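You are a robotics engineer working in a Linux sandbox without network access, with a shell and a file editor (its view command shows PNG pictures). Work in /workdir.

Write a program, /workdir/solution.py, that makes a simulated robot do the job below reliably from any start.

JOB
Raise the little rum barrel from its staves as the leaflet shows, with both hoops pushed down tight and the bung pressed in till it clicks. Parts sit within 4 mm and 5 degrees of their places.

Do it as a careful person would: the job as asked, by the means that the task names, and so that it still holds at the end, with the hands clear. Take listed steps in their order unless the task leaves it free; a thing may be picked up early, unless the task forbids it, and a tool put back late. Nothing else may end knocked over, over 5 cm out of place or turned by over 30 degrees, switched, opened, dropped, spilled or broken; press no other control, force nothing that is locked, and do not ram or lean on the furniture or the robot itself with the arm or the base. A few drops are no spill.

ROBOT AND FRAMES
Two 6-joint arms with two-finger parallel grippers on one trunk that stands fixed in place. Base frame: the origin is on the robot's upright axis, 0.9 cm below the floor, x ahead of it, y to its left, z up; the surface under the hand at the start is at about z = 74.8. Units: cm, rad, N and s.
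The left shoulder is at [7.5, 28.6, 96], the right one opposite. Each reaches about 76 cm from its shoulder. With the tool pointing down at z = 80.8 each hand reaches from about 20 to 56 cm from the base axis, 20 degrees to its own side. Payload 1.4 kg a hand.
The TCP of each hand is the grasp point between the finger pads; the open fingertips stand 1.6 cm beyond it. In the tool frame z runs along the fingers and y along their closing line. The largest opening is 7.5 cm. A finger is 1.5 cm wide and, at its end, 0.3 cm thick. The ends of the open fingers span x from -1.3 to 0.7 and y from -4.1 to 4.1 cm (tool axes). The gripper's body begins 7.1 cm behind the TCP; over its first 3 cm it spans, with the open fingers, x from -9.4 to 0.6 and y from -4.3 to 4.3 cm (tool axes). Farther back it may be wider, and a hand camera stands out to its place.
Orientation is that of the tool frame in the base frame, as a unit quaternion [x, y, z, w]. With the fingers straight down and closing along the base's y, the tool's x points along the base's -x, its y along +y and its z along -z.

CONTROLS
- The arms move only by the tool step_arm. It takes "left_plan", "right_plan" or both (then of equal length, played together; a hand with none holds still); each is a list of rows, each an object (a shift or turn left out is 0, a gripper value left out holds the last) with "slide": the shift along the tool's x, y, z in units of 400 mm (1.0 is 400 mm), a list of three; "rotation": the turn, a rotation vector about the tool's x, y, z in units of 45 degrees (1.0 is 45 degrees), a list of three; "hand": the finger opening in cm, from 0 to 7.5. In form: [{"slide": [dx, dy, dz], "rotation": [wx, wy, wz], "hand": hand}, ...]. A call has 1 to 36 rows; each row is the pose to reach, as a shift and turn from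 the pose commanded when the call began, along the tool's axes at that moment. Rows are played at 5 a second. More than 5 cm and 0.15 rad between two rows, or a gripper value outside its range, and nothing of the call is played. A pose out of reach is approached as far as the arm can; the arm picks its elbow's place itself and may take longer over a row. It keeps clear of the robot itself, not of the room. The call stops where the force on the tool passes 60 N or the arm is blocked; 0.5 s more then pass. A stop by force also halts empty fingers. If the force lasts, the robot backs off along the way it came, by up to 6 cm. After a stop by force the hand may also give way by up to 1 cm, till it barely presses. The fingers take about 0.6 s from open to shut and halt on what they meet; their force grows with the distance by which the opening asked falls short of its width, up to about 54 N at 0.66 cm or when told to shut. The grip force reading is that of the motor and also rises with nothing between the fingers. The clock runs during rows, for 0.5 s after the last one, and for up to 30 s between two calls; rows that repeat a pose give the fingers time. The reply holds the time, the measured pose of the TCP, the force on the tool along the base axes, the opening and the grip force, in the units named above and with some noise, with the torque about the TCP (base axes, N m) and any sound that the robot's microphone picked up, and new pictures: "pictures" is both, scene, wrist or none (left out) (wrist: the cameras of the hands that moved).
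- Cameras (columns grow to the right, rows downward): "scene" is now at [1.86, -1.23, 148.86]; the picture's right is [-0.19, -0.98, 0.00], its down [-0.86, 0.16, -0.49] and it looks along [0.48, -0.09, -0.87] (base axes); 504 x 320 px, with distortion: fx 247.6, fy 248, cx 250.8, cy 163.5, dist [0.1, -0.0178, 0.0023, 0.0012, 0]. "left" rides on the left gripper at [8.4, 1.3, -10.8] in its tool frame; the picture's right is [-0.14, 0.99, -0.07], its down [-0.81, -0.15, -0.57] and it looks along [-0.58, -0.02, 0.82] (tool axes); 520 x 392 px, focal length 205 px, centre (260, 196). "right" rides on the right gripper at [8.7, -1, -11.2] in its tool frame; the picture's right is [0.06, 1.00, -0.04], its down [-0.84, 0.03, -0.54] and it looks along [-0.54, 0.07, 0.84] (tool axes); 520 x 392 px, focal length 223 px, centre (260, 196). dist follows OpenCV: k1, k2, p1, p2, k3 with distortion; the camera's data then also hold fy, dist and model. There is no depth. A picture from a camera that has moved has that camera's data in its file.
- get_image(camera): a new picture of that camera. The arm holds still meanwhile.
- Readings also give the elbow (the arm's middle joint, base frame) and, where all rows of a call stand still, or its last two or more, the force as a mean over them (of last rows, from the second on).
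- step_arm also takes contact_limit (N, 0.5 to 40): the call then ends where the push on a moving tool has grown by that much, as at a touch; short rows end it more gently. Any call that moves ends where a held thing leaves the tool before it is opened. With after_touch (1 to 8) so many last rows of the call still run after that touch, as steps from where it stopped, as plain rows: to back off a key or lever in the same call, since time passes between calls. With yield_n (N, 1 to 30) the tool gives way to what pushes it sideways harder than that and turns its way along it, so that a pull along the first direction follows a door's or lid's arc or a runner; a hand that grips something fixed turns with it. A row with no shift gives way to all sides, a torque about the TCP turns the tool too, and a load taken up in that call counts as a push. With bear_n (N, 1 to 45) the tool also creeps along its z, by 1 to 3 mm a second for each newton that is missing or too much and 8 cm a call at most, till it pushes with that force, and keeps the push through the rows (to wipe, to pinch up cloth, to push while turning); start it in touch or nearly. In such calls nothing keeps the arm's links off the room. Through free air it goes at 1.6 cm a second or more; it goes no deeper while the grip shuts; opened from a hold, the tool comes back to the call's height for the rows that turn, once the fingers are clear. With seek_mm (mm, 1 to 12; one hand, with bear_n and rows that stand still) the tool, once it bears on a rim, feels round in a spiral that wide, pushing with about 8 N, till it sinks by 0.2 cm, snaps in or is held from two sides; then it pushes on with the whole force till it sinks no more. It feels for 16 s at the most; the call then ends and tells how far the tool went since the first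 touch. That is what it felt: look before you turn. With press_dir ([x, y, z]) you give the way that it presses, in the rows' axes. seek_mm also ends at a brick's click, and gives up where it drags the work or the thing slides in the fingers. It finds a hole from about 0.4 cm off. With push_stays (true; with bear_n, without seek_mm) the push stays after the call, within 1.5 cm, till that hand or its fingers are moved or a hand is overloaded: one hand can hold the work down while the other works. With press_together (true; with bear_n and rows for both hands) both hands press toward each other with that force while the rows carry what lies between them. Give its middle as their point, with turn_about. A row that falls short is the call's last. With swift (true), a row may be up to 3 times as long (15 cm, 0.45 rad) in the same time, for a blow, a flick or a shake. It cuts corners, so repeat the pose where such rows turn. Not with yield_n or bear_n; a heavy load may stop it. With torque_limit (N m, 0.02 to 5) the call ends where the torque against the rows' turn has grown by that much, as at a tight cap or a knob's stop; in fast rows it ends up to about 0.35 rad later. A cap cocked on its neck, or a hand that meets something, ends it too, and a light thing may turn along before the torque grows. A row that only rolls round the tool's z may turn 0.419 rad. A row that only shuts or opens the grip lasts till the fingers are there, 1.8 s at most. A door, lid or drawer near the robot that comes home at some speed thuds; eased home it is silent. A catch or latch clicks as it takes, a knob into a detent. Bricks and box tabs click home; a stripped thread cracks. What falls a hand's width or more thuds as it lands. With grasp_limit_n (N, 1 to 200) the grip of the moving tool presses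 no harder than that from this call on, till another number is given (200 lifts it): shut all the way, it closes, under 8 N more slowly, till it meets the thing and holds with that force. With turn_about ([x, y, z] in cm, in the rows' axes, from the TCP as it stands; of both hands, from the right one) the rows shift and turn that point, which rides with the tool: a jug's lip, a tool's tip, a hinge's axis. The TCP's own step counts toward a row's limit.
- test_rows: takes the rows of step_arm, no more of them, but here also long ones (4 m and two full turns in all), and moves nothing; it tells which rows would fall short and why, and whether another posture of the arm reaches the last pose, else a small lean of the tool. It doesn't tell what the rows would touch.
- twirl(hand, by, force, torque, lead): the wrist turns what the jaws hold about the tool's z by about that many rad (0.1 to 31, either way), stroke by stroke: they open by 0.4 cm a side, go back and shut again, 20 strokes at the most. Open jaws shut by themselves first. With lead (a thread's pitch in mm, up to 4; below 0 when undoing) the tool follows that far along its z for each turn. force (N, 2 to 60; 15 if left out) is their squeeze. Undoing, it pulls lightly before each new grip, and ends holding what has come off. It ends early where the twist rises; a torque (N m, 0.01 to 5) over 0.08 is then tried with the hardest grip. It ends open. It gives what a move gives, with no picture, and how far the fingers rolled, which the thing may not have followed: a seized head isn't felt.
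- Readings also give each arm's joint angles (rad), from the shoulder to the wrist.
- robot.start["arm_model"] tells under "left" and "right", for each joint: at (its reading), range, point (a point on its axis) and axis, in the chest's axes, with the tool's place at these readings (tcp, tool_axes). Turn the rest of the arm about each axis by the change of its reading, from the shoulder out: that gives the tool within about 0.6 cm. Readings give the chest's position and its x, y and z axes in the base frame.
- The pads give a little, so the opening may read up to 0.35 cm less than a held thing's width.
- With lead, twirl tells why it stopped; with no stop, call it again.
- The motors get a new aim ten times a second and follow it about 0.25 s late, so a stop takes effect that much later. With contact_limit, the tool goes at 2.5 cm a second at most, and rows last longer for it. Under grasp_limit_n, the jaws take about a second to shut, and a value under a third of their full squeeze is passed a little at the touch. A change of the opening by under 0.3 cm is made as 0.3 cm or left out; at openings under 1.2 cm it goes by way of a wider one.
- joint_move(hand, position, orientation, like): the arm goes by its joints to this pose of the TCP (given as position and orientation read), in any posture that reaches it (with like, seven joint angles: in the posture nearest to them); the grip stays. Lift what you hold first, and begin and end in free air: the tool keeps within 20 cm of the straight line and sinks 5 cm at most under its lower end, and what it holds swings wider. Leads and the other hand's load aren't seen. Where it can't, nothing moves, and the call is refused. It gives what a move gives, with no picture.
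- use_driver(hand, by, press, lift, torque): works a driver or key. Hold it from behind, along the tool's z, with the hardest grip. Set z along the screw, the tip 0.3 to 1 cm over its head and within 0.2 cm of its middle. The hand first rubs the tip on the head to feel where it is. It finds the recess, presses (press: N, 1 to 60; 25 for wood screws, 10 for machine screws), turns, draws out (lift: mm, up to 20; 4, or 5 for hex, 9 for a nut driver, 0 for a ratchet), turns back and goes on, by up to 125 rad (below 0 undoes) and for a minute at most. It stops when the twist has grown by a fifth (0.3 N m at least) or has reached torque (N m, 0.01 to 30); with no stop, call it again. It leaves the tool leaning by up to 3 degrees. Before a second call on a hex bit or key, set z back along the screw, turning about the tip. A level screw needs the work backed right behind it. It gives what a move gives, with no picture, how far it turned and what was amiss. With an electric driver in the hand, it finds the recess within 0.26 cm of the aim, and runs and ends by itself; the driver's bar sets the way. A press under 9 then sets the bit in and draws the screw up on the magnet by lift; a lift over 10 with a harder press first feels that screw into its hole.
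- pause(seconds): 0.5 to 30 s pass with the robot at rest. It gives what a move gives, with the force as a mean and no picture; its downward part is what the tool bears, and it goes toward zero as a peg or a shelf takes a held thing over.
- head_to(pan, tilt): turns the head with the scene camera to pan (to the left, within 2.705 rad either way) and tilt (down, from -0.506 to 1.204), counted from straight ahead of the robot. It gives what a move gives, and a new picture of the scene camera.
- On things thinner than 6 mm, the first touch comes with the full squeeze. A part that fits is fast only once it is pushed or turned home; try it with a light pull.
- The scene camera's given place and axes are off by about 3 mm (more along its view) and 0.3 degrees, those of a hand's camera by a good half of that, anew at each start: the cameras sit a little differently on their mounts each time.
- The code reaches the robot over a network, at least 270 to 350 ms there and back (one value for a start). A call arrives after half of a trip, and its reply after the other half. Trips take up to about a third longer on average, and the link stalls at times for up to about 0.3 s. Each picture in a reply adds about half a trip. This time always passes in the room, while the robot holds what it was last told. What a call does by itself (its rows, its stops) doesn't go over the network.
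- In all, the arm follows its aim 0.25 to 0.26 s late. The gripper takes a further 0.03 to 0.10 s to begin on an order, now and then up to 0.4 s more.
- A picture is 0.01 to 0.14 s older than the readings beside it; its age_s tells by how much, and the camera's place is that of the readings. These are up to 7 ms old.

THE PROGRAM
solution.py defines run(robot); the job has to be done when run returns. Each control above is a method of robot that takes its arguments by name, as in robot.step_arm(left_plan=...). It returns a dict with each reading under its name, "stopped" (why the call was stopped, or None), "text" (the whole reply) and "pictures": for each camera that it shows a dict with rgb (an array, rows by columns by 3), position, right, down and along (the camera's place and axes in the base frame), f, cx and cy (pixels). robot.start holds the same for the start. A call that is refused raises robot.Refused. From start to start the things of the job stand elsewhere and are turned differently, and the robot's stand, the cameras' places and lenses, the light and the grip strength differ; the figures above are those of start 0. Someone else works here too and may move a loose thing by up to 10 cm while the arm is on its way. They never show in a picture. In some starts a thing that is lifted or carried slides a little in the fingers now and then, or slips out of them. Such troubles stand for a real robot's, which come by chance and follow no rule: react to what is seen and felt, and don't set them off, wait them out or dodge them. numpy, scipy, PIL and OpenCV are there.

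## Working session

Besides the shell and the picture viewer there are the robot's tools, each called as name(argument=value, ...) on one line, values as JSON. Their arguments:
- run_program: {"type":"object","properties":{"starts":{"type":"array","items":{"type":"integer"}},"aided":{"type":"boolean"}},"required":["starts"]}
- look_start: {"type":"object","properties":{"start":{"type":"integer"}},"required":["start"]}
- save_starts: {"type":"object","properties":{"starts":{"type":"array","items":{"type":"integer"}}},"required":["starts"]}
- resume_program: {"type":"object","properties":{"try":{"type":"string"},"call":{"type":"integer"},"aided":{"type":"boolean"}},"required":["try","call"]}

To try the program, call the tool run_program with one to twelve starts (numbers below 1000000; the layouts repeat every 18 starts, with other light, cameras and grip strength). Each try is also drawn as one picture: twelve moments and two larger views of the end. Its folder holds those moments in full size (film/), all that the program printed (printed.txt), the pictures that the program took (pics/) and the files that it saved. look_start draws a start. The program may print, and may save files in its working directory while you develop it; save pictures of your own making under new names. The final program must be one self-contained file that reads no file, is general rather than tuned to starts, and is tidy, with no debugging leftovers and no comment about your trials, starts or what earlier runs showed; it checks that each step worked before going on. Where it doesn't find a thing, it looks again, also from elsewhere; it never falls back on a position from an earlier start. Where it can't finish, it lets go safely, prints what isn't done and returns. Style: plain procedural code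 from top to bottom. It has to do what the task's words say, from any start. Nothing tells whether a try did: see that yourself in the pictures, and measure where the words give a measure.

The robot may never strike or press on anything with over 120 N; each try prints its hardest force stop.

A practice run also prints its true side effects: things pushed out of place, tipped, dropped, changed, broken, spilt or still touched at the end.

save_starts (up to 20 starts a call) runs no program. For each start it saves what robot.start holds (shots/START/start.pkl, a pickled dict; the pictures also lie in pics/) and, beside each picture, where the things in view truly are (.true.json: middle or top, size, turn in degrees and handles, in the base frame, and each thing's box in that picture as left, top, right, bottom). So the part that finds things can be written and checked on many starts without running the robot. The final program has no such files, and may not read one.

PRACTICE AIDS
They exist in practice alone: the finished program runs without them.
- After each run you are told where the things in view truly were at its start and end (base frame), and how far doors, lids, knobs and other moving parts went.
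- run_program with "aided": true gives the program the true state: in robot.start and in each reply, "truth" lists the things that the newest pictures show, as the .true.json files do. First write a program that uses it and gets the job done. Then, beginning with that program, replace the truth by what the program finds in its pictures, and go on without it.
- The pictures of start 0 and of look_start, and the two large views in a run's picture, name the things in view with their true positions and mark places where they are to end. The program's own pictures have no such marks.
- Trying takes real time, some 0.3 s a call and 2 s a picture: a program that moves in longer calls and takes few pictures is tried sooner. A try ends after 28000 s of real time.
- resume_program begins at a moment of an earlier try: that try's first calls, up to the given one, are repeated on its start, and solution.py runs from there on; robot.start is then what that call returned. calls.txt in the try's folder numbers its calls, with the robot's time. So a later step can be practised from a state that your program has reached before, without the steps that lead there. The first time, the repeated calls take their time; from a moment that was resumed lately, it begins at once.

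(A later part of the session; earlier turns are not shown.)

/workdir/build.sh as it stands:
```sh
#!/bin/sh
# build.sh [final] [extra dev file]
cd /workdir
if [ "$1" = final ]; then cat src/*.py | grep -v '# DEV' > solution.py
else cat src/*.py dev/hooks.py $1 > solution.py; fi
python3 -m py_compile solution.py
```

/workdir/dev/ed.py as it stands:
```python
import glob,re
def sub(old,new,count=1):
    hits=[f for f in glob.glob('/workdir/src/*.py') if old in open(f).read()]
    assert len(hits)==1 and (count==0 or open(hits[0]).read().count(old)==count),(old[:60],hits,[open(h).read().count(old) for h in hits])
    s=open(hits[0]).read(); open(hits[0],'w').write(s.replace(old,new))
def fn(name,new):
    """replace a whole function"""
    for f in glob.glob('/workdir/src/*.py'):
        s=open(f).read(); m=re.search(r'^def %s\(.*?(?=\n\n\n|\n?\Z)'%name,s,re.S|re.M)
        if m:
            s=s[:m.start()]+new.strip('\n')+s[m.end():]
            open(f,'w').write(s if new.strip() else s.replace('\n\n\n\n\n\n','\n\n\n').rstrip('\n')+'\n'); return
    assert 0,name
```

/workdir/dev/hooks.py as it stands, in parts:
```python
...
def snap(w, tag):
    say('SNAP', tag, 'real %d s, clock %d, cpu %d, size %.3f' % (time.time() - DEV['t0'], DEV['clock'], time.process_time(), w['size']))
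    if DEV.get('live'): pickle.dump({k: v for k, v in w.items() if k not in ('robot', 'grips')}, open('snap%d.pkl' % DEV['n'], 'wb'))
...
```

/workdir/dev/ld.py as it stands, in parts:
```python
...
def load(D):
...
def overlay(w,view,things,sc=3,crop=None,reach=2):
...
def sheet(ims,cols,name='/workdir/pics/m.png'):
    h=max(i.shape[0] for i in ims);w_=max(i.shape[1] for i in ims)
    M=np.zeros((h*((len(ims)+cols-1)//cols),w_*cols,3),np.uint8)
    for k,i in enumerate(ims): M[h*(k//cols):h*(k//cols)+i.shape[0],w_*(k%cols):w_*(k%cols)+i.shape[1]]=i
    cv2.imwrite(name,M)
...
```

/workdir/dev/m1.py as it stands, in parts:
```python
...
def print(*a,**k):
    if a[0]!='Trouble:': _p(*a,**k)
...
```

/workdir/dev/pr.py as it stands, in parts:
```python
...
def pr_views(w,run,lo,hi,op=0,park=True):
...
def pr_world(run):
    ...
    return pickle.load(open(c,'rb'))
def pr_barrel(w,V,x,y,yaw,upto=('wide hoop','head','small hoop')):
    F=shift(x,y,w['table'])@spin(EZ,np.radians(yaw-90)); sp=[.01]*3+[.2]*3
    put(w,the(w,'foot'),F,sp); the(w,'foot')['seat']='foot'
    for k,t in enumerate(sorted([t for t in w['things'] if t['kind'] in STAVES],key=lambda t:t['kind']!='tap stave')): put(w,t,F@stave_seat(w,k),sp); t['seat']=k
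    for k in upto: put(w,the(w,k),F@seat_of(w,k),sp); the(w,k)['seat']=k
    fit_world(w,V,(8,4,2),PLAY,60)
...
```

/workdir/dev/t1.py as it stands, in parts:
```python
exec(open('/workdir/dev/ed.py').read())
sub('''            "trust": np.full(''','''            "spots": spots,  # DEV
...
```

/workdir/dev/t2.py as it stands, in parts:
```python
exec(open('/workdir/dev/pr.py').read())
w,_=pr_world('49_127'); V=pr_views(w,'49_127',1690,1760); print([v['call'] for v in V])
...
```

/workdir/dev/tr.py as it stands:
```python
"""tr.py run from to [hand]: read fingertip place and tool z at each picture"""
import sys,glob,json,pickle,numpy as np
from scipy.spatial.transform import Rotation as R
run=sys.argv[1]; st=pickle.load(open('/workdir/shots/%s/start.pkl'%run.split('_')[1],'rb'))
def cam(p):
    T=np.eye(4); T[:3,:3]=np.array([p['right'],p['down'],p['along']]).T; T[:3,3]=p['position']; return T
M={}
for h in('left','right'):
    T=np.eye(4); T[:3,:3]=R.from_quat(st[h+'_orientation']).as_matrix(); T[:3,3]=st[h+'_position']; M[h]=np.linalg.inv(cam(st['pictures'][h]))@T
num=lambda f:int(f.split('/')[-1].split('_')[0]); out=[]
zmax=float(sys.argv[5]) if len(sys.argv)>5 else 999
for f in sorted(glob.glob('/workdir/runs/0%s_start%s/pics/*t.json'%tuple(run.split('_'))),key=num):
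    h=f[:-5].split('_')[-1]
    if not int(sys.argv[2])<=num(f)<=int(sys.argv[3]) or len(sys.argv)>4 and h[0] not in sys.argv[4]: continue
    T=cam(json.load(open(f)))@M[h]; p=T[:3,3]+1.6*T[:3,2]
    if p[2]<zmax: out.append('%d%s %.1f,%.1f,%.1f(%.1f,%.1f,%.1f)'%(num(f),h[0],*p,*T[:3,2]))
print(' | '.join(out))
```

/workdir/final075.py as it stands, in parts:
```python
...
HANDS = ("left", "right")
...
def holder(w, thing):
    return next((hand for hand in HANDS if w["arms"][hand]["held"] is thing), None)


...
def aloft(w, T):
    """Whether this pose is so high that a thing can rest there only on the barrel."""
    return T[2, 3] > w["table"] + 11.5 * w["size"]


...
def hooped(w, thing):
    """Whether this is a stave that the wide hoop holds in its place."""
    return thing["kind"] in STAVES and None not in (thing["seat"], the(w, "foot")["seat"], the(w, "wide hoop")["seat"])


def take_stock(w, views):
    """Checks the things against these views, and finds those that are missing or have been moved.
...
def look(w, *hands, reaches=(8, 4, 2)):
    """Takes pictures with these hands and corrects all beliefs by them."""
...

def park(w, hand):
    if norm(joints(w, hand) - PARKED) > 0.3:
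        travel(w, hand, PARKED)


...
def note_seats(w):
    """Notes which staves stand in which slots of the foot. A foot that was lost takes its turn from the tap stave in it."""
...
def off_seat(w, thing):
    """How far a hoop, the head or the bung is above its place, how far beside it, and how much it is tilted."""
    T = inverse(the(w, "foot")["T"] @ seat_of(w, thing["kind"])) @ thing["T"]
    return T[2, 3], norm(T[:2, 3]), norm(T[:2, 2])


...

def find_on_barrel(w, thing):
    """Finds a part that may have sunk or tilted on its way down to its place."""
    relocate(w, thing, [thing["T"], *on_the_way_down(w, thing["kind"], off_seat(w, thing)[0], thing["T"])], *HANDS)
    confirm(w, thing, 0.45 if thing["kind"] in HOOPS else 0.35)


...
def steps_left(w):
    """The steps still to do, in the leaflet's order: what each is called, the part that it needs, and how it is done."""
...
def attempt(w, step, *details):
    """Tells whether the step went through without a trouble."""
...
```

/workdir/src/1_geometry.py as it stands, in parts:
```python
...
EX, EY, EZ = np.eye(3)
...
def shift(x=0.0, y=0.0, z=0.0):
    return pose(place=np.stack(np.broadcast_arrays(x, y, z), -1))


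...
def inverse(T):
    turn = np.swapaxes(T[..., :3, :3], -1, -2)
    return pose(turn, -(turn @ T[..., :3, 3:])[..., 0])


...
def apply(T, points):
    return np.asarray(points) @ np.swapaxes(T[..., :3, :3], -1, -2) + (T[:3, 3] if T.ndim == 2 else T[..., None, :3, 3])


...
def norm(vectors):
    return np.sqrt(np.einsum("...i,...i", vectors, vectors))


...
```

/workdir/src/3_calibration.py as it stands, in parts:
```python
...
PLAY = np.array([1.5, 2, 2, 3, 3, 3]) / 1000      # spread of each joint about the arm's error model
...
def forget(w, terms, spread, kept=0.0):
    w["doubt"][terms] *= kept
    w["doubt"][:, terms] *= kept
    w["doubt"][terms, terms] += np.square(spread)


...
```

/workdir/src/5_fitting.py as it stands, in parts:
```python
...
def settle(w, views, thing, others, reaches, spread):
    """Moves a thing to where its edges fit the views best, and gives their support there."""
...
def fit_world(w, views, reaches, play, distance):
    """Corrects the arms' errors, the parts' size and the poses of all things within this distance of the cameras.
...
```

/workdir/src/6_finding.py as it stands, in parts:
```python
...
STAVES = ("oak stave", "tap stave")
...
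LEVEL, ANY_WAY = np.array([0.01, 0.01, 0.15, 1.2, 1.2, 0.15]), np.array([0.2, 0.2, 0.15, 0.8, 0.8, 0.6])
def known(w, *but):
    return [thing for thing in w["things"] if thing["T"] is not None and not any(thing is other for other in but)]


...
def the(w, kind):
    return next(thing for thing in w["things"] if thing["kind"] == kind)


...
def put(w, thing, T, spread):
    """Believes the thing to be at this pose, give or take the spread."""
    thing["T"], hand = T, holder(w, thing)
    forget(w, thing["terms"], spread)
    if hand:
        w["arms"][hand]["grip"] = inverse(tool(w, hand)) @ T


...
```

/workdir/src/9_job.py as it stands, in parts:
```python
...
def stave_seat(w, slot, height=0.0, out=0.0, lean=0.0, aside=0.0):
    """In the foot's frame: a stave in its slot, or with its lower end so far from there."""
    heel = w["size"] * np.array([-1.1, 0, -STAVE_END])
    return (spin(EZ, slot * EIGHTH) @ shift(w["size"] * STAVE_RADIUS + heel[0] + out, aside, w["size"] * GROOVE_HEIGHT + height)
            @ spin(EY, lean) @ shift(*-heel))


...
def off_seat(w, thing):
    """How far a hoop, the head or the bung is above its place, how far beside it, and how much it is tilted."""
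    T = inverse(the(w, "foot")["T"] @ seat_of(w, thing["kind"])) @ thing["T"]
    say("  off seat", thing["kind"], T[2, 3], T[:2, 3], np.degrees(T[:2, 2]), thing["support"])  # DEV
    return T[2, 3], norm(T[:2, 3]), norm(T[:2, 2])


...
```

View /workdir/pics/m.png

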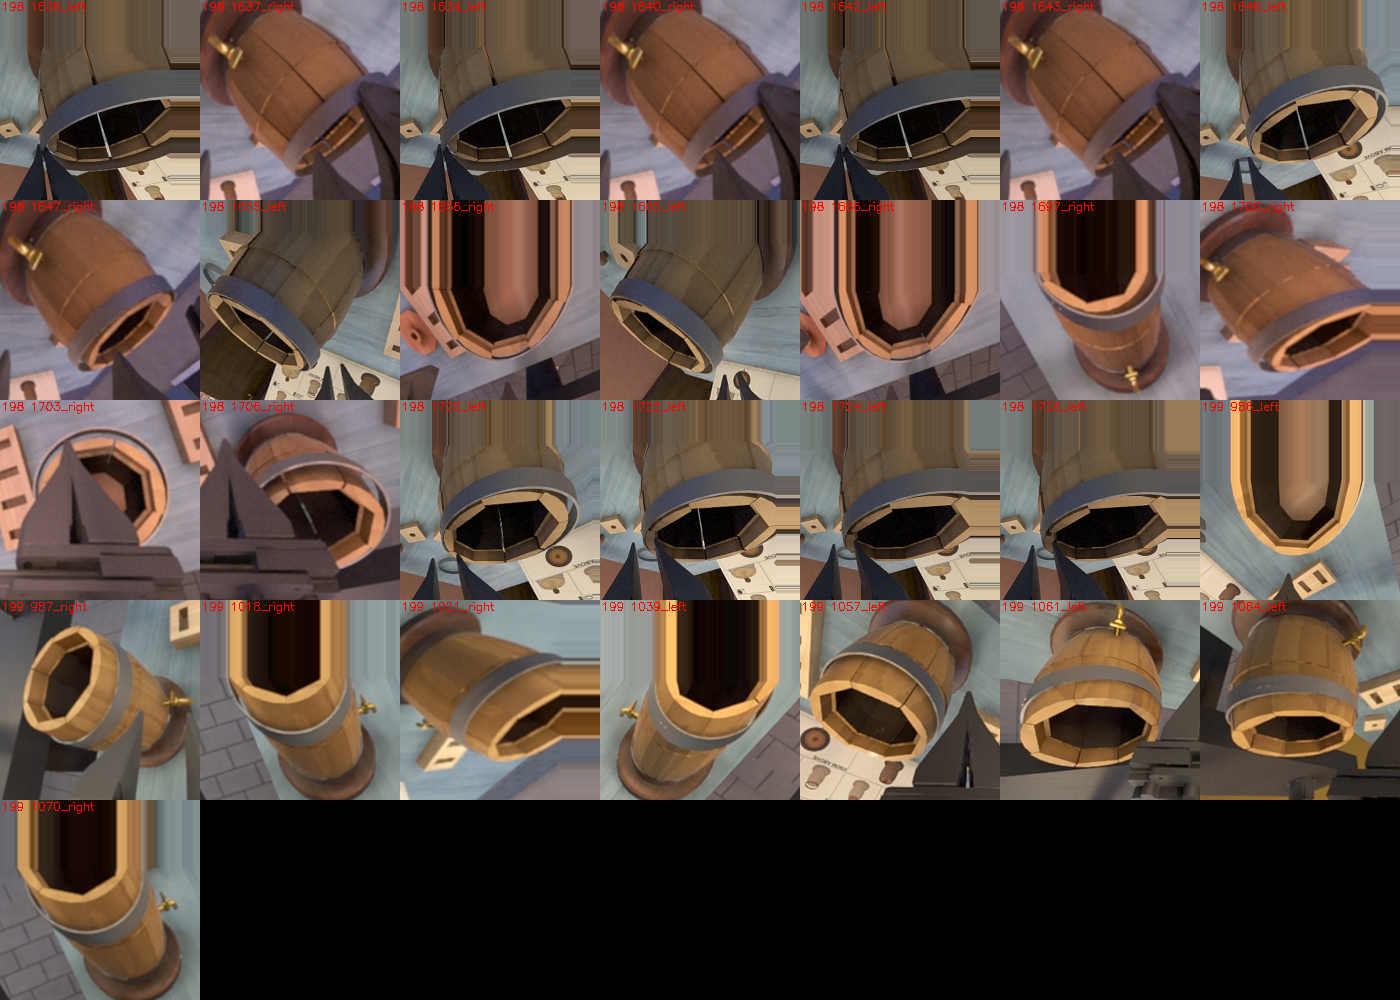

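```bash
cd /workdir; head -2 /tmp/o199.txt /tmp/o198.txt; sed -n '/^def support/,/^$/p;/^def carry_along/,/^$/p;/^def thing_slopes/,/^$/p;/^def aloft/,/^$/p' src/*.py; cat > /tmp/e199.py <<'E'
exec(open('/workdir/dev/pr.py').read())
run=sys.argv[1]; w,V0=pr_world(run)
x,y,yaw,hoop,a,b,posts={'75_199':(36.8,1.0,92,(36.2,0.9,89.2),995,1034,[(986,987),(978,979),(955,956)]),'75_198':(39.2,-9.1,-21,(40,-9.3,91.9),1674,1715,[(1665,1666),(1655,1656),(1646,1647)])}[run]
V=pr_views(w,run,a,b,0 if run=='75_199' else {'left':2.1,'right':0})
put(w,the(w,'wide hoop'),shift(*hoop),[.15]*3+[.6]*3)
the(w,'head')['T']=None
pr_barrel(w,V,x,y,yaw,())
def rep(tag): print(tag,'size %.3f'%w['size'],the(w,'foot')['T'][:3,3],' '.join('%s:%d/%d'%(t['seat'] if t['seat'] is not None else t['kind'][:4],100*t['support'],t['shown']) for t in w['things'] if t['seat'] is not None or t['kind']=='wide hoop'),flush=True)
rep('survey'); fit_world(w,V,(4,2),PLAY,60); rep('again'); ims=[]
for lo,hi in posts:
    W=copy.deepcopy(w); w,W=W,w
    v=pr_views(w,run,lo,hi,0,False); fit_world(w,v,(12,7,4,2),PLAY/4,42); rep(lo)
    if len(ims)<2: ims+=[overlay(w,k,known(w,the(w,'leaflet')),1.4) for k in v]
    w=W
sheet(ims,2,'/tmp/s%s.png'%run)
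E
timeout 100 python /tmp/e199.py 75_199 > /tmp/e1.txt 2>&1 & timeout 100 python /tmp/e199.py 75_198 > /tmp/e2.txt 2>&1; wait; cat /tmp/e1.txt /tmp/e2.txt; python -c "
import cv2,numpy as np
cv2.imwrite('pics/m.png',np.vstack([cv2.imread('/tmp/s75_199.png'),cv2.imread('/tmp/s75_198.png')]))"
```

```text
==> /tmp/o199.txt <==

==> /tmp/o198.txt <==
def carry_along(w):
    for hand, arm in w["arms"].items():
        if arm["held"]:
            arm["held"]["T"] = tool(w, hand) @ arm["grip"]

def support(plain, fits):
    """The share of a thing's edges that the pictures show where they should be; faint edges count less."""
    weight = np.where(plain, 0.25, 1.0)
    return dot(weight, np.minimum(fits / 0.4, 1)) / (weight.sum() + 2)

def thing_slopes(w, thing, count):
    """How a thing's pose changes with the world's terms; those of a held thing are its pose in the hand."""
    slopes, hand = np.zeros((6, count)), holder(w, thing)
    slopes[:, thing["terms"]] = np.eye(6)
    if hand:
        terms = error_terms(w, hand, w["arms"][hand]["read"], w["arms"][hand]["way"])
        slopes[:, thing["terms"]] = np.kron(np.eye(2), tool(w, hand)[:3, :3])
        slopes[:, ARM_TERMS[hand]] = jacobian(hand, joints(w, hand), thing["T"][:3, 3]) @ terms
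    return slopes

def aloft(w, T):
    """Whether this pose is so high that a thing can rest there only on the barrel."""
    return T[2, 3] > w["table"] + 11.5 * w["size"]

survey size 1.053 [36.81  0.82 74.53] foot:77/2067 0:80/58 1:68/153 2:53/170 3:54/123 4:77/111 5:54/132 6:58/143 7:70/113 wide:88/304
again size 1.053 [36.8   0.82 74.53] foot:78/2070 0:80/49 1:69/158 2:56/176 3:59/124 4:81/101 5:57/132 6:59/153 7:71/114 wide:89/304
986 size 1.053 [36.82  0.82 74.55] foot:59/754 0:47/135 1:70/120 2:60/96 3:47/81 4:51/45 5:53/32 6:48/50 7:54/120 wide:83/116
978 size 1.053 [36.8   0.82 74.53] foot:66/976 0:43/139 1:67/105 2:57/99 3:63/118 4:65/97 5:57/65 6:65/57 7:65/86 wide:82/112
955 size 1.053 [36.8   0.83 74.53] foot:46/942 0:18/130 1:44/104 2:51/95 3:53/112 4:48/88 5:51/60 6:61/48 7:49/103 wide:10/137
survey size 1.070 [39.04 -9.   74.91] foot:71/1937 1:73/287 2:81/209 3:69/121 4:49/118 5:41/67 6:59/82 0:59/220 7:61/172 wide:79/400
again size 1.070 [39.06 -9.   74.91] foot:71/1925 1:74/282 2:82/209 3:69/116 4:47/120 5:45/73 6:64/80 0:60/215 7:62/171 wide:79/413
1665 size 1.070 [39.08 -8.98 74.92] foot:71/686 1:80/38 2:68/33 3:57/48 4:55/129 5:67/119 6:60/96 0:72/55 7:81/90 wide:78/188
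1655 size 1.069 [39.08 -8.98 74.92] foot:62/753 1:63/40 2:80/35 3:22/45 4:48/161 5:64/131 6:51/116 0:66/46 7:79/93 wide:76/195
1646 size 1.070 [39.07 -9.   74.92] foot:76/917 1:84/130 2:79/82 3:51/70 4:51/69 5:77/55 6:78/95 0:66/104 7:65/135 wide:73/231
```

View /workdir/pics/m.png

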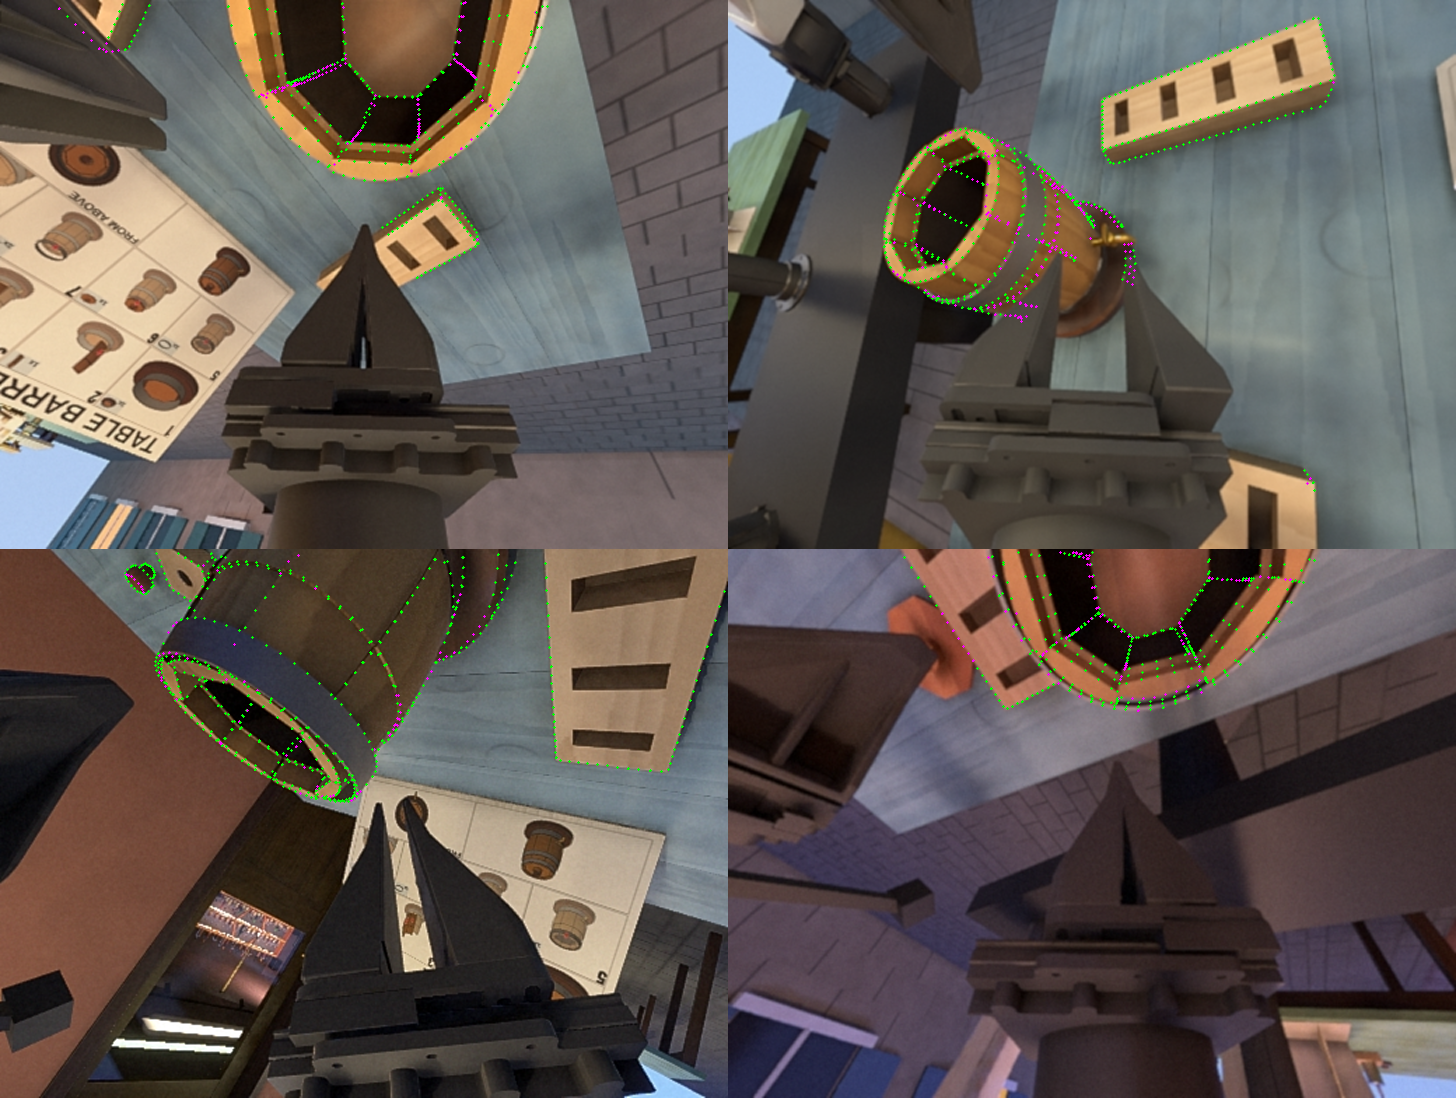

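```bash
cd /workdir; cat > /tmp/f199.py <<'E'
exec(open('/workdir/dev/pr.py').read())
run=sys.argv[1]; w,V0=pr_world(run)
x,y,yaw,pre,seq={'75_199':(36.8,1.0,92,(870,905),[(946,947,(36.6,1,91.2),.9,2.7),(955,956,None,0,2.7),(965,966,None,0,2.7),(968,969,None,0,2.7),(971,972,None,0,2.7),(978,979,(36.2,0.9,89.2),0,2.7),(986,987,None,0,2.7)]),
 '75_198':(39.2,-9.1,-21,(1583,1595),[(1646,1647,(40,-9.3,91.9),.9,2.5),(1655,1656,None,.9,0),(1665,1666,None,.9,0)])}[run]
the(w,'head')['T']=None; the(w,'wide hoop')['T']=None
V=[v for v in pr_views(w,run,*pre,2.2,False) if norm(v['T'][:2,3]-[x,y])<30][-4:]; print([v['call'] for v in V])
pr_barrel(w,V,x,y,yaw,())
for k in range(3):
    for t in known(w):
        if t['kind'] in STAVES: forget(w,t['terms'],[.02]*3+[.1]*3,1.0)
    fit_world(w,V,(8,4,2),PLAY/4,42)
def rep(tag):
    F=the(w,'foot')['T']
    print(tag,'foot %d/%d'%(100*the(w,'foot')['support'],the(w,'foot')['shown']),'hoop %d'%(100*the(w,'wide hoop')['support']),' '.join('%s:%d(%.1f)'%(t['seat'],100*t['support'],apply(inverse(F@stave_seat(w,t['seat']))@t['T'],8*EZ)[0]) for t in sorted([t for t in w['things'] if t['kind'] in STAVES],key=lambda t:t['seat'])),flush=True)
rep('pre'); W0=copy.deepcopy(w)
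for mode in ('as is','loosen','reset'):
    w=copy.deepcopy(W0); print(mode)
    for lo,hi,hoop,l,r in seq:
        v=pr_views(w,run,lo,hi,{'left':l,'right':r},False)
        if hoop:
            put(w,the(w,'wide hoop'),shift(*hoop),[.15]*3+[.6]*3)
            g={'kind':'wide hoop','T':shift(*hoop)}; settle(w,v,g,known(w,the(w,'wide hoop'),the(w,'leaflet')),(14,8,4,2),ANY_WAY/2); put(w,the(w,'wide hoop'),g['T'],[.04]*3+[.3]*3)
            for t in known(w):
                if t['kind'] in STAVES and mode=='loosen': forget(w,t['terms'],[.02]*3+[.2]*3,1.0)
                if t['kind'] in STAVES and mode=='reset': put(w,t,the(w,'foot')['T']@stave_seat(w,t['seat']),[.02]*3+[.2]*3)
        for t in known(w): forget(w,t['terms'],[.002]*3+[.02]*3,1.0)
        fit_world(w,v,(6,4,2) if hoop else (12,7,4,2),PLAY/4,42)
        if lo not in (965,968,971): rep(lo)
E
timeout 100 python /tmp/f199.py 75_199 > /tmp/e1.txt 2>&1 & timeout 100 python /tmp/f199.py 75_198 > /tmp/e2.txt 2>&1; wait; cat /tmp/e1.txt /tmp/e2.txt; sed -n '/^def forget/,/^$/p' src/*.py
```

```text
[888, 889, 892, 893]
pre foot 79/1867 hoop 0 0:69(0.5) 1:88(0.2) 2:91(0.1) 3:58(0.2) 4:33(-0.6) 5:78(0.5) 6:78(0.5) 7:63(0.3)
as is
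946 foot 56/1005 hoop 72 0:50(0.5) 1:67(0.0) 2:34(0.0) 3:33(0.1) 4:40(-0.7) 5:69(0.4) 6:60(0.5) 7:61(0.4)
955 foot 47/999 hoop 66 0:34(0.5) 1:64(-0.0) 2:25(-0.1) 3:13(0.1) 4:36(-0.7) 5:61(0.4) 6:74(0.5) 7:43(0.5)
978 foot 50/956 hoop 79 0:21(0.4) 1:27(-0.0) 2:61(-0.0) 3:47(0.1) 4:24(-0.7) 5:71(0.3) 6:68(0.4) 7:27(0.5)
986 foot 47/758 hoop 61 0:24(0.3) 1:42(-0.2) 2:68(-0.0) 3:56(0.3) 4:22(-0.6) 5:72(0.3) 6:27(0.3) 7:31(0.4)
loosen
946 foot 70/1041 hoop 73 0:68(0.4) 1:82(0.0) 2:54(-0.2) 3:50(-0.1) 4:64(-0.2) 5:71(0.3) 6:65(0.4) 7:67(0.4)
955 foot 67/979 hoop 72 0:67(0.4) 1:75(-0.0) 2:50(-0.3) 3:41(-0.1) 4:49(-0.2) 5:65(0.4) 6:70(0.5) 7:72(0.5)
978 foot 56/937 hoop 63 0:19(0.4) 1:83(-0.3) 2:34(-0.4) 3:44(-0.0) 4:45(-0.0) 5:70(0.3) 6:73(0.2) 7:51(0.3)
986 foot 51/748 hoop 53 0:21(0.3) 1:81(-0.3) 2:47(-0.4) 3:25(0.0) 4:56(0.0) 5:57(0.2) 6:65(0.1) 7:50(-0.2)
reset
946 foot 71/1026 hoop 75 0:69(0.4) 1:86(0.0) 2:57(-0.2) 3:51(-0.3) 4:68(-0.2) 5:66(0.3) 6:67(0.4) 7:70(0.4)
955 foot 70/939 hoop 76 0:67(0.4) 1:73(-0.0) 2:51(-0.3) 3:49(-0.3) 4:54(-0.2) 5:69(0.4) 6:73(0.4) 7:72(0.5)
978 foot 72/960 hoop 83 0:38(-0.0) 1:79(-0.3) 2:77(0.0) 3:80(0.3) 4:61(0.3) 5:63(0.3) 6:76(0.1) 7:66(-0.2)
986 foot 65/751 hoop 80 0:31(-0.0) 1:78(-0.3) 2:81(0.0) 3:72(0.3) 4:45(0.3) 5:65(0.3) 6:71(0.1) 7:59(-0.3)
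[1590, 1591, 1594, 1595]
pre foot 65/1262 hoop 0 0:61(0.2) 1:77(0.8) 2:79(0.3) 3:58(0.4) 4:33(-0.3) 5:32(-0.3) 6:70(0.3) 7:55(-0.2)
as is
1646 foot 57/885 hoop 74 0:46(0.1) 1:76(0.6) 2:88(0.4) 3:57(0.5) 4:44(-0.3) 5:42(-0.3) 6:13(0.3) 7:37(-0.3)
1655 foot 42/767 hoop 60 0:41(0.3) 1:53(0.7) 2:81(0.4) 3:45(0.4) 4:29(-0.5) 5:34(-0.3) 6:24(0.2) 7:27(-0.3)
1665 foot 42/736 hoop 65 0:36(0.3) 1:56(0.8) 2:67(0.4) 3:45(0.4) 4:37(-0.5) 5:34(-0.3) 6:18(0.1) 7:33(-0.3)
loosen
1646 foot 64/909 hoop 75 0:48(0.1) 1:76(0.6) 2:89(0.5) 3:58(0.7) 4:51(-0.5) 5:44(-0.1) 6:23(0.2) 7:59(-0.4)
1655 foot 46/729 hoop 66 0:50(0.2) 1:57(0.6) 2:84(0.4) 3:53(0.5) 4:21(-0.6) 5:38(-0.3) 6:19(0.1) 7:44(-0.3)
1665 foot 41/734 hoop 69 0:32(0.2) 1:62(0.7) 2:67(0.5) 3:29(0.5) 4:29(-0.6) 5:39(-0.3) 6:28(0.0) 7:33(-0.3)
reset
1646 foot 61/905 hoop 76 0:53(0.1) 1:74(0.3) 2:82(0.3) 3:41(-0.0) 4:41(-0.1) 5:59(-0.1) 6:32(-0.2) 7:53(-0.3)
1655 foot 50/745 hoop 65 0:63(0.2) 1:70(0.4) 2:75(0.4) 3:32(-0.0) 4:37(-0.1) 5:62(-0.2) 6:23(-0.3) 7:31(-0.3)
1665 foot 51/749 hoop 62 0:41(0.2) 1:75(0.4) 2:79(0.4) 3:35(0.1) 4:45(-0.1) 5:48(-0.2) 6:26(-0.4) 7:59(-0.3)
def forget(w, terms, spread, kept=0.0):
    w["doubt"][terms] *= kept
    w["doubt"][:, terms] *= kept
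    w["doubt"][terms, terms] += np.square(spread)
```

```bash
cd /workdir; python - <<'E'
exec(open('/workdir/dev/ed.py').read())
sub('''    """Whether this is a stave that the wide hoop holds in its place."""
    return thing["kind"] in STAVES and None not in (thing["seat"], the(w, "foot")["seat"], the(w, "wide hoop")["seat"])
''','''    """Whether this is a stave in its slot with the wide hoop around it."""
    hoop = the(w, "wide hoop")
    around = hoop["T"] is not None and aloft(w, hoop["T"]) and not holder(w, hoop)
    return around and thing["kind"] in STAVES and None not in (thing["seat"], the(w, "foot")["seat"])
''')
sub('''def find_on_barrel(w, thing):
    """Finds a part that may have sunk or tilted on its way down to its place."""
''','''def expect_staves_shifted(w):
    """The wide hoop shifts the staves on its way down, so till it is home they are fitted anew from their places in the foot."""
    for thing in known(w):
        if hooped(w, thing) and the(w, "wide hoop")["seat"] is None:
            put(w, thing, the(w, "foot")["T"] @ stave_seat(w, thing["seat"]), [0.02] * 3 + [0.2] * 3)


def find_on_barrel(w, thing):
    """Finds a part that may have sunk or tilted on its way down to its place."""
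    expect_staves_shifted(w)
''')
sub('''        park(w, hand)
    take_stock(w, views)
''','''        park(w, hand)
    expect_staves_shifted(w)
    take_stock(w, views)
''')
E
./build.sh final; python dev/unused.py; python dev/wrap.py; ./build.sh final; cp solution.py final076.py; cp final075.py solution.py; diff final075.py final076.py; grep -n "hooped(" final076.py | cut -c1-60
cat > /tmp/g199.py <<'E'
s=open('/tmp/f199.py').read(); exec(s[:s.index("for mode in")])
survey={'75_199':(995,1034,{'left':0,'right':2.7}),'75_198':(1674,1715,{'left':.9,'right':0})}[run]
for version in ('final075.py','final076.py'):
    exec(open('/workdir/'+version).read()); w=copy.deepcopy(W0); print(version)
    for t in w['things']: t['leeway']=0
    for lo,hi,hoop,l,r in seq:
        v={k['hand']:k for k in pr_views(w,run,lo,hi,{'left':l,'right':r},False)}; picture=lambda w,h:v[h]
        if hoop:
            if the(w,'wide hoop')['T'] is None: put(w,the(w,'wide hoop'),shift(*hoop),[.04]*3+[.3]*3)
            attempt(w,find_on_barrel,the(w,'wide hoop')); print('  off seat',np.array(off_seat(w,the(w,'wide hoop'))))
        else:
            look(w,*HANDS,reaches=(12,7,4,2))
        if lo not in (965,968,971): rep(lo)
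    V=pr_views(w,run,*survey)
    if '76' in version: expect_staves_shifted(w)
    take_stock(w,V); note_seats(w); print('  left:',[s[0] for s in steps_left(w)],'foot',round(float(the(w,'foot')['support']),2),np.array(off_seat(w,the(w,'wide hoop'))),flush=True)
E
timeout 200 python /tmp/g199.py 75_199 > /tmp/e1.txt 2>&1 & timeout 200 python /tmp/g199.py 75_198 > /tmp/e2.txt 2>&1; wait; cat /tmp/e1.txt /tmp/e2.txt; python dev/tr.py 75_197 900 1400 lr 99 | tr '|' '\n' | awk '{print $1,$2}' | cut -d'(' -f1 | tr '\n' '|' | cut -c1-3300; echo; python - <<'E'
import json,glob
for s in (194,196,197):
    for f in glob.glob('/workdir/shots/%d/pics/000_scene.true.json'%s):
        J=json.load(open(f)); J=J if isinstance(J,list) else J.get('things',J); print(s,[(t['name'],t['size']) for t in J if t['name'] in('barrel foot','wide hoop')])
E
```

```text
undefined set()
once ['ij', 'down', 'along', 'position', 'cx', 'cy', 'block', 'rotation', 'meant', 'nearest']
1139,1140c1139,1142
<     """Whether this is a stave that the wide hoop holds in its place."""
<     return thing["kind"] in STAVES and None not in (thing["seat"], the(w, "foot")["seat"], the(w, "wide hoop")["seat"])
---
>     """Whether this is a stave in its slot with the wide hoop around it."""
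>     hoop = the(w, "wide hoop")
>     around = hoop["T"] is not None and aloft(w, hoop["T"]) and not holder(w, hoop)
>     return around and thing["kind"] in STAVES and None not in (thing["seat"], the(w, "foot")["seat"])
2136a2139
>     expect_staves_shifted(w)
2420a2424,2430
> def expect_staves_shifted(w):
>     """The wide hoop shifts the staves on its way down, so till it is home they are fitted anew from their places in the foot."""
>     for thing in known(w):
>         if hooped(w, thing) and the(w, "wide hoop")["seat"] is None:
>             put(w, thing, the(w, "foot")["T"] @ stave_seat(w, thing["seat"]), [0.02] * 3 + [0.2] * 3)
> 
> 
2422a2433
>     expect_staves_shifted(w)
1138:def hooped(w, thing):
1154:            if keenness < 2 and thing["support"] < leas
2325:        if upright(thing, thing["T"]) and not holder(w,
2427:        if hooped(w, thing) and the(w, "wide hoop")["se
[888, 889, 892, 893]
pre foot 79/1867 hoop 0 0:69(0.5) 1:88(0.2) 2:91(0.1) 3:58(0.2) 4:33(-0.6) 5:78(0.5) 6:78(0.5) 7:63(0.3)
final075.py
Traceback (most recent call last):
  File "/tmp/g199.py", line 7, in <module>
    v={k['hand']:k for k in pr_views(w,run,lo,hi,{'left':l,'right':r},False)}; picture=lambda w,h:v[h]
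                            ~~~~~~~~^^^^^^^^^^^^^^^^^^^^^^^^^^^^^^^^^^^^^^^^
  File "<string>", line 6, in pr_views
AttributeError: 'function' object has no attribute 'split'
[1590, 1591, 1594, 1595]
pre foot 65/1262 hoop 0 0:61(0.2) 1:77(0.8) 2:79(0.3) 3:58(0.4) 4:33(-0.3) 5:32(-0.3) 6:70(0.3) 7:55(-0.2)
final075.py
Traceback (most recent call last):
  File "/tmp/g199.py", line 7, in <module>
    v={k['hand']:k for k in pr_views(w,run,lo,hi,{'left':l,'right':r},False)}; picture=lambda w,h:v[h]
                            ~~~~~~~~^^^^^^^^^^^^^^^^^^^^^^^^^^^^^^^^^^^^^^^^
  File "<string>", line 6, in pr_views
AttributeError: 'function' object has no attribute 'split'
904l 33.3,13.5,91.3|907l 33.3,13.5,91.3|910l 33.3,13.5,91.3|916l 32.5,17.3,94.4|925l 48.5,9.6,88.9|926r 43.7,4.1,95.6|928l 48.5,9.6,88.9|929r 43.7,4.2,94.8|931l 48.5,9.6,88.9|932r 43.9,3.4,94.4|934l 48.5,9.6,88.9|935r 44.0,3.2,94.4|937l 48.5,9.6,88.9|938r 43.9,3.2,94.5|940l 48.5,9.6,88.9|941r 43.9,3.2,94.5|943l 48.5,9.6,88.9|944r 44.0,2.9,92.8|946l 48.5,9.6,88.9|947r 43.9,3.0,92.9|949l 48.5,9.6,88.9|950r 43.8,2.9,93.2|952l 48.5,9.6,88.9|953r 43.9,3.1,93.3|955l 48.5,9.6,88.9|956r 43.9,2.8,91.7|958l 48.5,9.6,88.9|959r 43.9,2.8,91.9|961l 48.5,9.6,88.9|962r 43.9,2.5,91.4|965l 48.5,9.6,88.9|966r 43.0,1.7,94.4|974r 35.3,-47.3,78.9|976r 35.2,-47.4,75.6|978r 35.2,-47.4,73.8|982r 35.2,-47.1,79.7|990l 30.1,19.9,89.4|991r 37.6,18.4,89.6|993l 30.5,18.3,88.1|994r 37.6,18.4,89.6|996l 31.2,15.9,86.3|997r 37.6,18.4,89.6|1002l 31.0,15.8,86.0|1003r 37.0,15.2,93.1|1011l 37.2,15.8,91.2|1014l 37.2,15.8,91.2|1017l 37.2,15.8,91.2|1018r 38.7,10.0,98.0|1023l 33.8,17.0,94.8|1024r 38.8,10.0,97.8|1032l 39.4,11.5,83.6|1033r 39.1,1.9,95.7|1035l 39.4,11.5,83.6|1036r 39.0,1.9,94.8|1038l 39.4,11.5,83.6|1039r 39.0,1.9,94.8|1042l 39.4,11.5,83.6|1043r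 39.6,1.3,94.6|1045l 39.4,11.5,83.6|1046r 39.8,1.3,94.5|1048l 39.4,11.5,83.6|1049r 39.6,1.4,94.6|1051l 39.4,11.5,83.6|1052r 39.6,1.4,94.6|1054l 39.4,11.5,83.6|1055r 39.9,1.2,92.9|1057l 39.4,11.5,83.6|1058r 39.8,1.1,93.0|1060l 39.4,11.5,83.6|1061r 39.9,1.1,93.1|1063l 39.4,11.5,83.6|1064r 40.1,1.0,91.8|1066l 39.4,11.5,83.6|1067r 40.1,1.0,91.9|1069l 39.4,11.5,83.6|1070r 40.3,0.8,91.3|1073l 39.4,11.5,83.6|1074r 39.7,-0.8,94.1|1082l 55.6,23.2,78.7|1084l 56.4,23.1,76.0|1086l 57.0,22.9,74.1|1088l 57.0,23.0,74.1|1092l 56.9,23.1,79.8|1096l 56.9,23.1,79.8|1097r 58.1,13.7,91.1|1107l 50.2,18.7,86.3|1108r 39.6,17.3,92.0|1110l 50.2,18.7,86.3|1111r 39.5,18.6,90.5|1113l 50.2,18.7,86.3|1114r 39.7,20.6,88.1|1119l 48.7,22.2,89.4|1120r 39.8,20.8,88.2|1128r 38.8,11.5,95.3|1131r 38.8,11.5,95.3|1134r 38.8,11.5,95.3|1140r 36.2,7.8,97.2|1148l 37.6,-4.7,94.7|1149r 34.3,-13.3,86.6|1151l 37.5,-4.7,93.4|1152r 34.3,-13.3,86.6|1154l 37.5,-4.5,93.8|1155r 34.3,-13.3,86.6|1157l 38.2,-4.5,93.8|1158r 34.3,-13.3,86.6|1160l 38.4,-4.5,93.4|1161r 34.3,-13.3,86.6|1163l 38.6,-4.5,91.7|1164r 34.3,-13.3,86.6|1166l 38.7,-4.5,90.8|1167r 34.3,-13.3,86.6|1170l 39.0,-4.4,90.2|1171r 34.3,-13.3,86.6|1174l 39.5,-2.5,93.0|1175r 34.3,-13.3,86.6|1183l 59.0,20.8,78.8|1185l 60.6,18.5,77.7|1187l 61.7,17.0,76.9|1192l 63.0,15.3,82.3|1199r 33.0,5.0,97.9|1202r 33.3,6.6,96.8|1205r 33.7,8.9,95.0|1211r 33.8,9.0,95.0|1219r 34.5,9.7,94.3|1222r 34.5,9.7,94.3|1226r 34.5,9.7,94.3|1229r 34.5,9.7,94.3|1235r 32.9,5.8,97.1|1244l 34.1,-14.0,94.4|1245r 35.4,-20.9,92.7|1247l 34.1,-14.0,94.4|1248r 35.1,-19.7,91.1|1250l 34.1,-14.0,94.4|1251r 34.9,-17.7,88.7|1253l 34.1,-14.0,94.4|1254r 35.0,-17.8,88.7|1256l 34.1,-14.0,94.4|1257r 35.0,-17.9,88.9|1262l 32.3,-10.5,97.4|1263r 35.0,-17.9,89.0|1295l 40.3,-9.4,94.6|1296r 37.3,-16.4,87.1|1298l 40.1,-9.6,93.5|1299r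 37.3,-16.4,87.1|1301l 40.0,-9.7,93.5|1302r 37.3,-16.4,87.1|1304l 40.1,-9.7,93.5|1305r 37.3,-16.4,87.1|1307l 40.8,-9.1,93.1|1308r 37.3,-16.4,87.1|1310l 40.9,-8.9,91.5|1311r 37.3,-16.4,87.1|1313l 41.0,-8.9,91.6|1314r 37.3,-16.4,87.1|1316l 41.1,-8.7,90.7|1317r 37.3,-16.4,87.1|1319l 41.3,-8.6,89.9|1320r 37.3,-16.4,87.1|1323l 40.5,-7.2,92.7|1324r 37.3,-16.4,87.

194 [('barrel foot', [17.7, 17.7, 5.5]), ('wide hoop', [14.2, 14.2, 1.9])]
196 [('barrel foot', [16.4, 16.4, 5.1]), ('wide hoop', [13.1, 13.1, 1.8])]
197 [('barrel foot', [17.9, 17.9, 5.5]), ('wide hoop', [14.4, 14.4, 1.9])]
```

```bash
cd /workdir; sed -i "s/exec(open('\/workdir\/'+version).read());/exec(open('\/workdir\/'+version).read()); run=sys.argv[1];/" /tmp/g199.py; timeout 170 python /tmp/g199.py 75_199 > /tmp/e1.txt 2>&1 & timeout 170 python /tmp/g199.py 75_198 > /tmp/e2.txt 2>&1; wait; cat /tmp/e1.txt /tmp/e2.txt; python dev/tr.py 75_196 1750 2500 lr 96 | tr '|' '\n' | awk '{print $1,$2}' | cut -d'(' -f1 | awk -F'[ ,]' '($2-38.2)^2+$3^2<110 || $4<78' | tr '\n' '|' | tail -c 3000; python dev/cr.py 17 175 8 75_196:38.2,0,88:1900:2500:4
```

```text
[888, 889, 892, 893]
pre foot 79/1867 hoop 0 0:69(0.5) 1:88(0.2) 2:91(0.1) 3:58(0.2) 4:33(-0.6) 5:78(0.5) 6:78(0.5) 7:63(0.3)
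final075.py
  off seat [2.5  1.01 0.09]
946 foot 55/1017 hoop 72 0:49(0.5) 1:71(0.0) 2:32(0.0) 3:30(0.2) 4:40(-0.6) 5:61(0.5) 6:63(0.5) 7:56(0.3)
955 foot 46/1001 hoop 76 0:36(0.5) 1:60(0.0) 2:26(-0.0) 3:15(0.1) 4:37(-0.7) 5:63(0.4) 6:70(0.5) 7:36(0.4)
  off seat [1.22 0.38 0.11]
978 foot 47/970 hoop 73 0:15(0.6) 1:28(0.1) 2:57(-0.1) 3:37(-0.0) 4:25(-0.7) 5:64(0.3) 6:63(0.4) 7:30(0.6)
986 foot 45/752 hoop 64 0:25(0.4) 1:34(-0.0) 2:67(-0.0) 3:44(0.1) 4:19(-0.6) 5:68(0.3) 6:37(0.4) 7:30(0.5)
  left: ['stave 1', 'stave 7', 'stave 8', 'wide hoop', 'head', 'small hoop', 'bung'] foot 0.68 [1.19 0.52 0.1 ]
final076.py
  off seat [2.5  0.76 0.13]
946 foot 71/1016 hoop 72 0:69(0.4) 1:87(0.0) 2:58(-0.2) 3:52(-0.2) 4:63(-0.2) 5:67(0.3) 6:68(0.4) 7:70(0.4)
955 foot 69/940 hoop 85 0:66(0.4) 1:73(0.0) 2:47(-0.3) 3:49(-0.4) 4:56(-0.2) 5:67(0.4) 6:70(0.4) 7:72(0.5)
  off seat [1.29 0.44 0.12]
978 foot 78/967 hoop 84 0:67(-0.5) 1:80(-0.3) 2:80(0.0) 3:81(0.3) 4:61(0.3) 5:67(0.3) 6:76(0.1) 7:73(-0.2)
986 foot 76/739 hoop 81 0:71(-0.5) 1:78(-0.3) 2:81(0.0) 3:73(0.3) 4:48(0.3) 5:65(0.3) 6:70(0.1) 7:77(-0.3)
  left: ['wide hoop', 'head', 'small hoop', 'bung'] foot 0.78 [1.2  0.49 0.1 ]
[1590, 1591, 1594, 1595]
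pre foot 65/1262 hoop 0 0:61(0.2) 1:77(0.8) 2:79(0.3) 3:58(0.4) 4:33(-0.3) 5:32(-0.3) 6:70(0.3) 7:55(-0.2)
final075.py
  off seat [3.15 0.98 0.08]
1646 foot 55/888 hoop 75 0:44(0.2) 1:77(0.6) 2:86(0.3) 3:57(0.5) 4:37(-0.3) 5:48(-0.3) 6:13(0.3) 7:30(-0.3)
1655 foot 41/772 hoop 60 0:45(0.3) 1:52(0.7) 2:76(0.3) 3:46(0.4) 4:29(-0.4) 5:35(-0.3) 6:22(0.3) 7:24(-0.3)
1665 foot 40/743 hoop 61 0:33(0.3) 1:56(0.7) 2:63(0.4) 3:44(0.4) 4:34(-0.4) 5:34(-0.3) 6:18(0.2) 7:27(-0.3)
  left: ['stave 5', 'stave 6', 'stave 7', 'stave 8', 'wide hoop', 'head', 'small hoop', 'bung'] foot 0.64 [3.18 1.06 0.08]
final076.py
  off seat [3.15 1.09 0.07]
1646 foot 61/905 hoop 77 0:55(0.1) 1:76(0.3) 2:80(0.4) 3:42(-0.0) 4:40(-0.1) 5:53(-0.1) 6:31(-0.2) 7:53(-0.3)
1655 foot 50/745 hoop 64 0:53(0.2) 1:70(0.4) 2:77(0.4) 3:30(-0.0) 4:38(-0.1) 5:63(-0.2) 6:21(-0.4) 7:33(-0.2)
1665 foot 51/756 hoop 62 0:36(0.2) 1:64(0.4) 2:79(0.5) 3:49(0.1) 4:45(-0.1) 5:48(-0.2) 6:24(-0.4) 7:60(-0.3)
  left: ['wide hoop', 'head', 'small hoop', 'bung'] foot 0.62 [3.19 1.13 0.07]
1759l 39.5,6.2,93.4|1762l 39.7,6.6,92.3|1765l 39.6,6.6,92.5|1768l 39.7,6.4,92.7|1771l 39.4,5.6,92.5|1774l 39.4,5.6,92.5|1777l 39.4,5.7,92.5|1780l 39.4,5.3,90.8|1783l 39.2,5.2,89.7|1786l 39.3,5.0,89.0|1790l 37.9,4.6,92.0|1801r 50.4,-45.9,76.7|1803r 50.8,-46.4,74.8|1812r 52.6,-36.4,75.9|1814r 52.7,-36.5,74.8|1817r 51.8,-36.8,77.9|1828r 62.4,-35.2,77.9|1830r 62.2,-35.1,77.7|1895r 34.5,6.5,94.2|1898r 34.3,6.7,93.2|1901r 34.8,6.0,92.9|1904r 34.8,5.9,93.0|1907r 34.9,5.7,91.4|1910r 35.0,5.6,90.4|1913r 35.2,5.4,89.8|1917r 34.4,4.0,92.5|1927r 44.9,-36.9,76.5|1929r 45.3,-37.5,74.7|1939r 41.9,-4.8,95.7|1942r 41.7,-4.8,93.7|1945r 41.7,-4.8,93.8|1948r 41.7,-4.7,93.0|1951r 41.6,-4.7,93.0|1954r 41.7,-4.5,93.3|1957r 41.5,-4.5,92.6|1960r 41.5,-4.7,92.2|1964r 40.4,-4.8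,95.4|1972l 31.4,-2.8,95.3|1975l 32.2,-2.5,93.8|1978l 32.8,-2.3,92.6|1990l 32.7,-2.0,95.6|1999r 40.9,-6.3,95.0|2002r 40.7,-5.6,93.4|2005r 40.6,-5.1,92.3|2017r 39.7,-6.6,92.6|2024l 37.3,7.2,93.6|2025r 29.3,-5.1,91.2|2027l 37.5,6.4,91.9|2028r 29.3,-5.1,91.2|2030l 37.3,5.8,90.8|2031r 29.3,-5.1,91.2|2042l 36.8,7.0,92.6|2043r 29.3,-5.1,91.2|2052r 22.9,-6.1,76.9|2054r 23.0,-6.0,77.2|2056r 22.9,-5.4,75.3|2067r 37.7,0.5,95.0|2070r 37.4,1.3,94.2|2073r 37.4,1.2,94.3|2076r 37.6,1.4,94.6|2079r 37.8,1.1,93.7|2082r 37.5,1.1,93.3|2085r 38.1,0.1,92.3|2089r 38.2,0.2,92.1|2092r 38.0,0.5,91.9|2095r 37.8,1.0,91.6|2098r 37.9,0.9,91.7|2103r 37.0,0.4,95.1|2112l 40.3,41.8,75.8|2114l 40.3,42.4,74.0|2116l 40.2,42.4,74.1|2196l 54.2,38.7,76.1|2198l 54.6,39.0,74.1|2208l 42.4,-4.0,95.3|2211l 42.4,-4.0,93.2|2214l 42.4,-4.0,92.5|2217l 42.5,-4.1,92.1|2220l 42.5,-4.1,92.2|2223l 42.7,-4.1,92.1|2226l 42.7,-4.2,92.0|2229l 42.5,-4.2,91.7|2234l 41.7,-3.4,95.0|2245l 33.0,-3.6,94.5|2248l 33.3,-3.4,93.4|2258l 33.2,-3.6,95.4|2270l 40.5,4.9,94.6|2273l 40.3,4.4,93.5|2276l 40.2,4.3,93.5|2279l 40.3,4.4,93.5|2290l 40.8,4.9,95.7|2300r 31.5,3.6,95.5|2303r 32.4,3.4,93.8|2306r 32.8,3.1,93.0|2309r 32.9,3.1,93.0|2337r 26.5,-25.5,77.2|2340r 26.3,-24.6,75.4|2343r 26.7,-24.7,75.5|2360r 38.1,0.9,95.7|2363r 38.1,1.0,94.8|2366r 38.1,1.0,94.8|2369r 38.0,1.1,94.8|2372r 38.0,1.2,94.5|2375r 37.9,1.1,94.4|2378r 37.9,1.1,94.2|2381r 37.8,1.1,94.0|2396l 37.6,0.0,95.5|2399l 37.6,0.0,95.9|2402l 37.7,-0.1,94.3|2405l 37.7,-0.1,94.3|2408l 37.9,-0.2,94.5|42
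```

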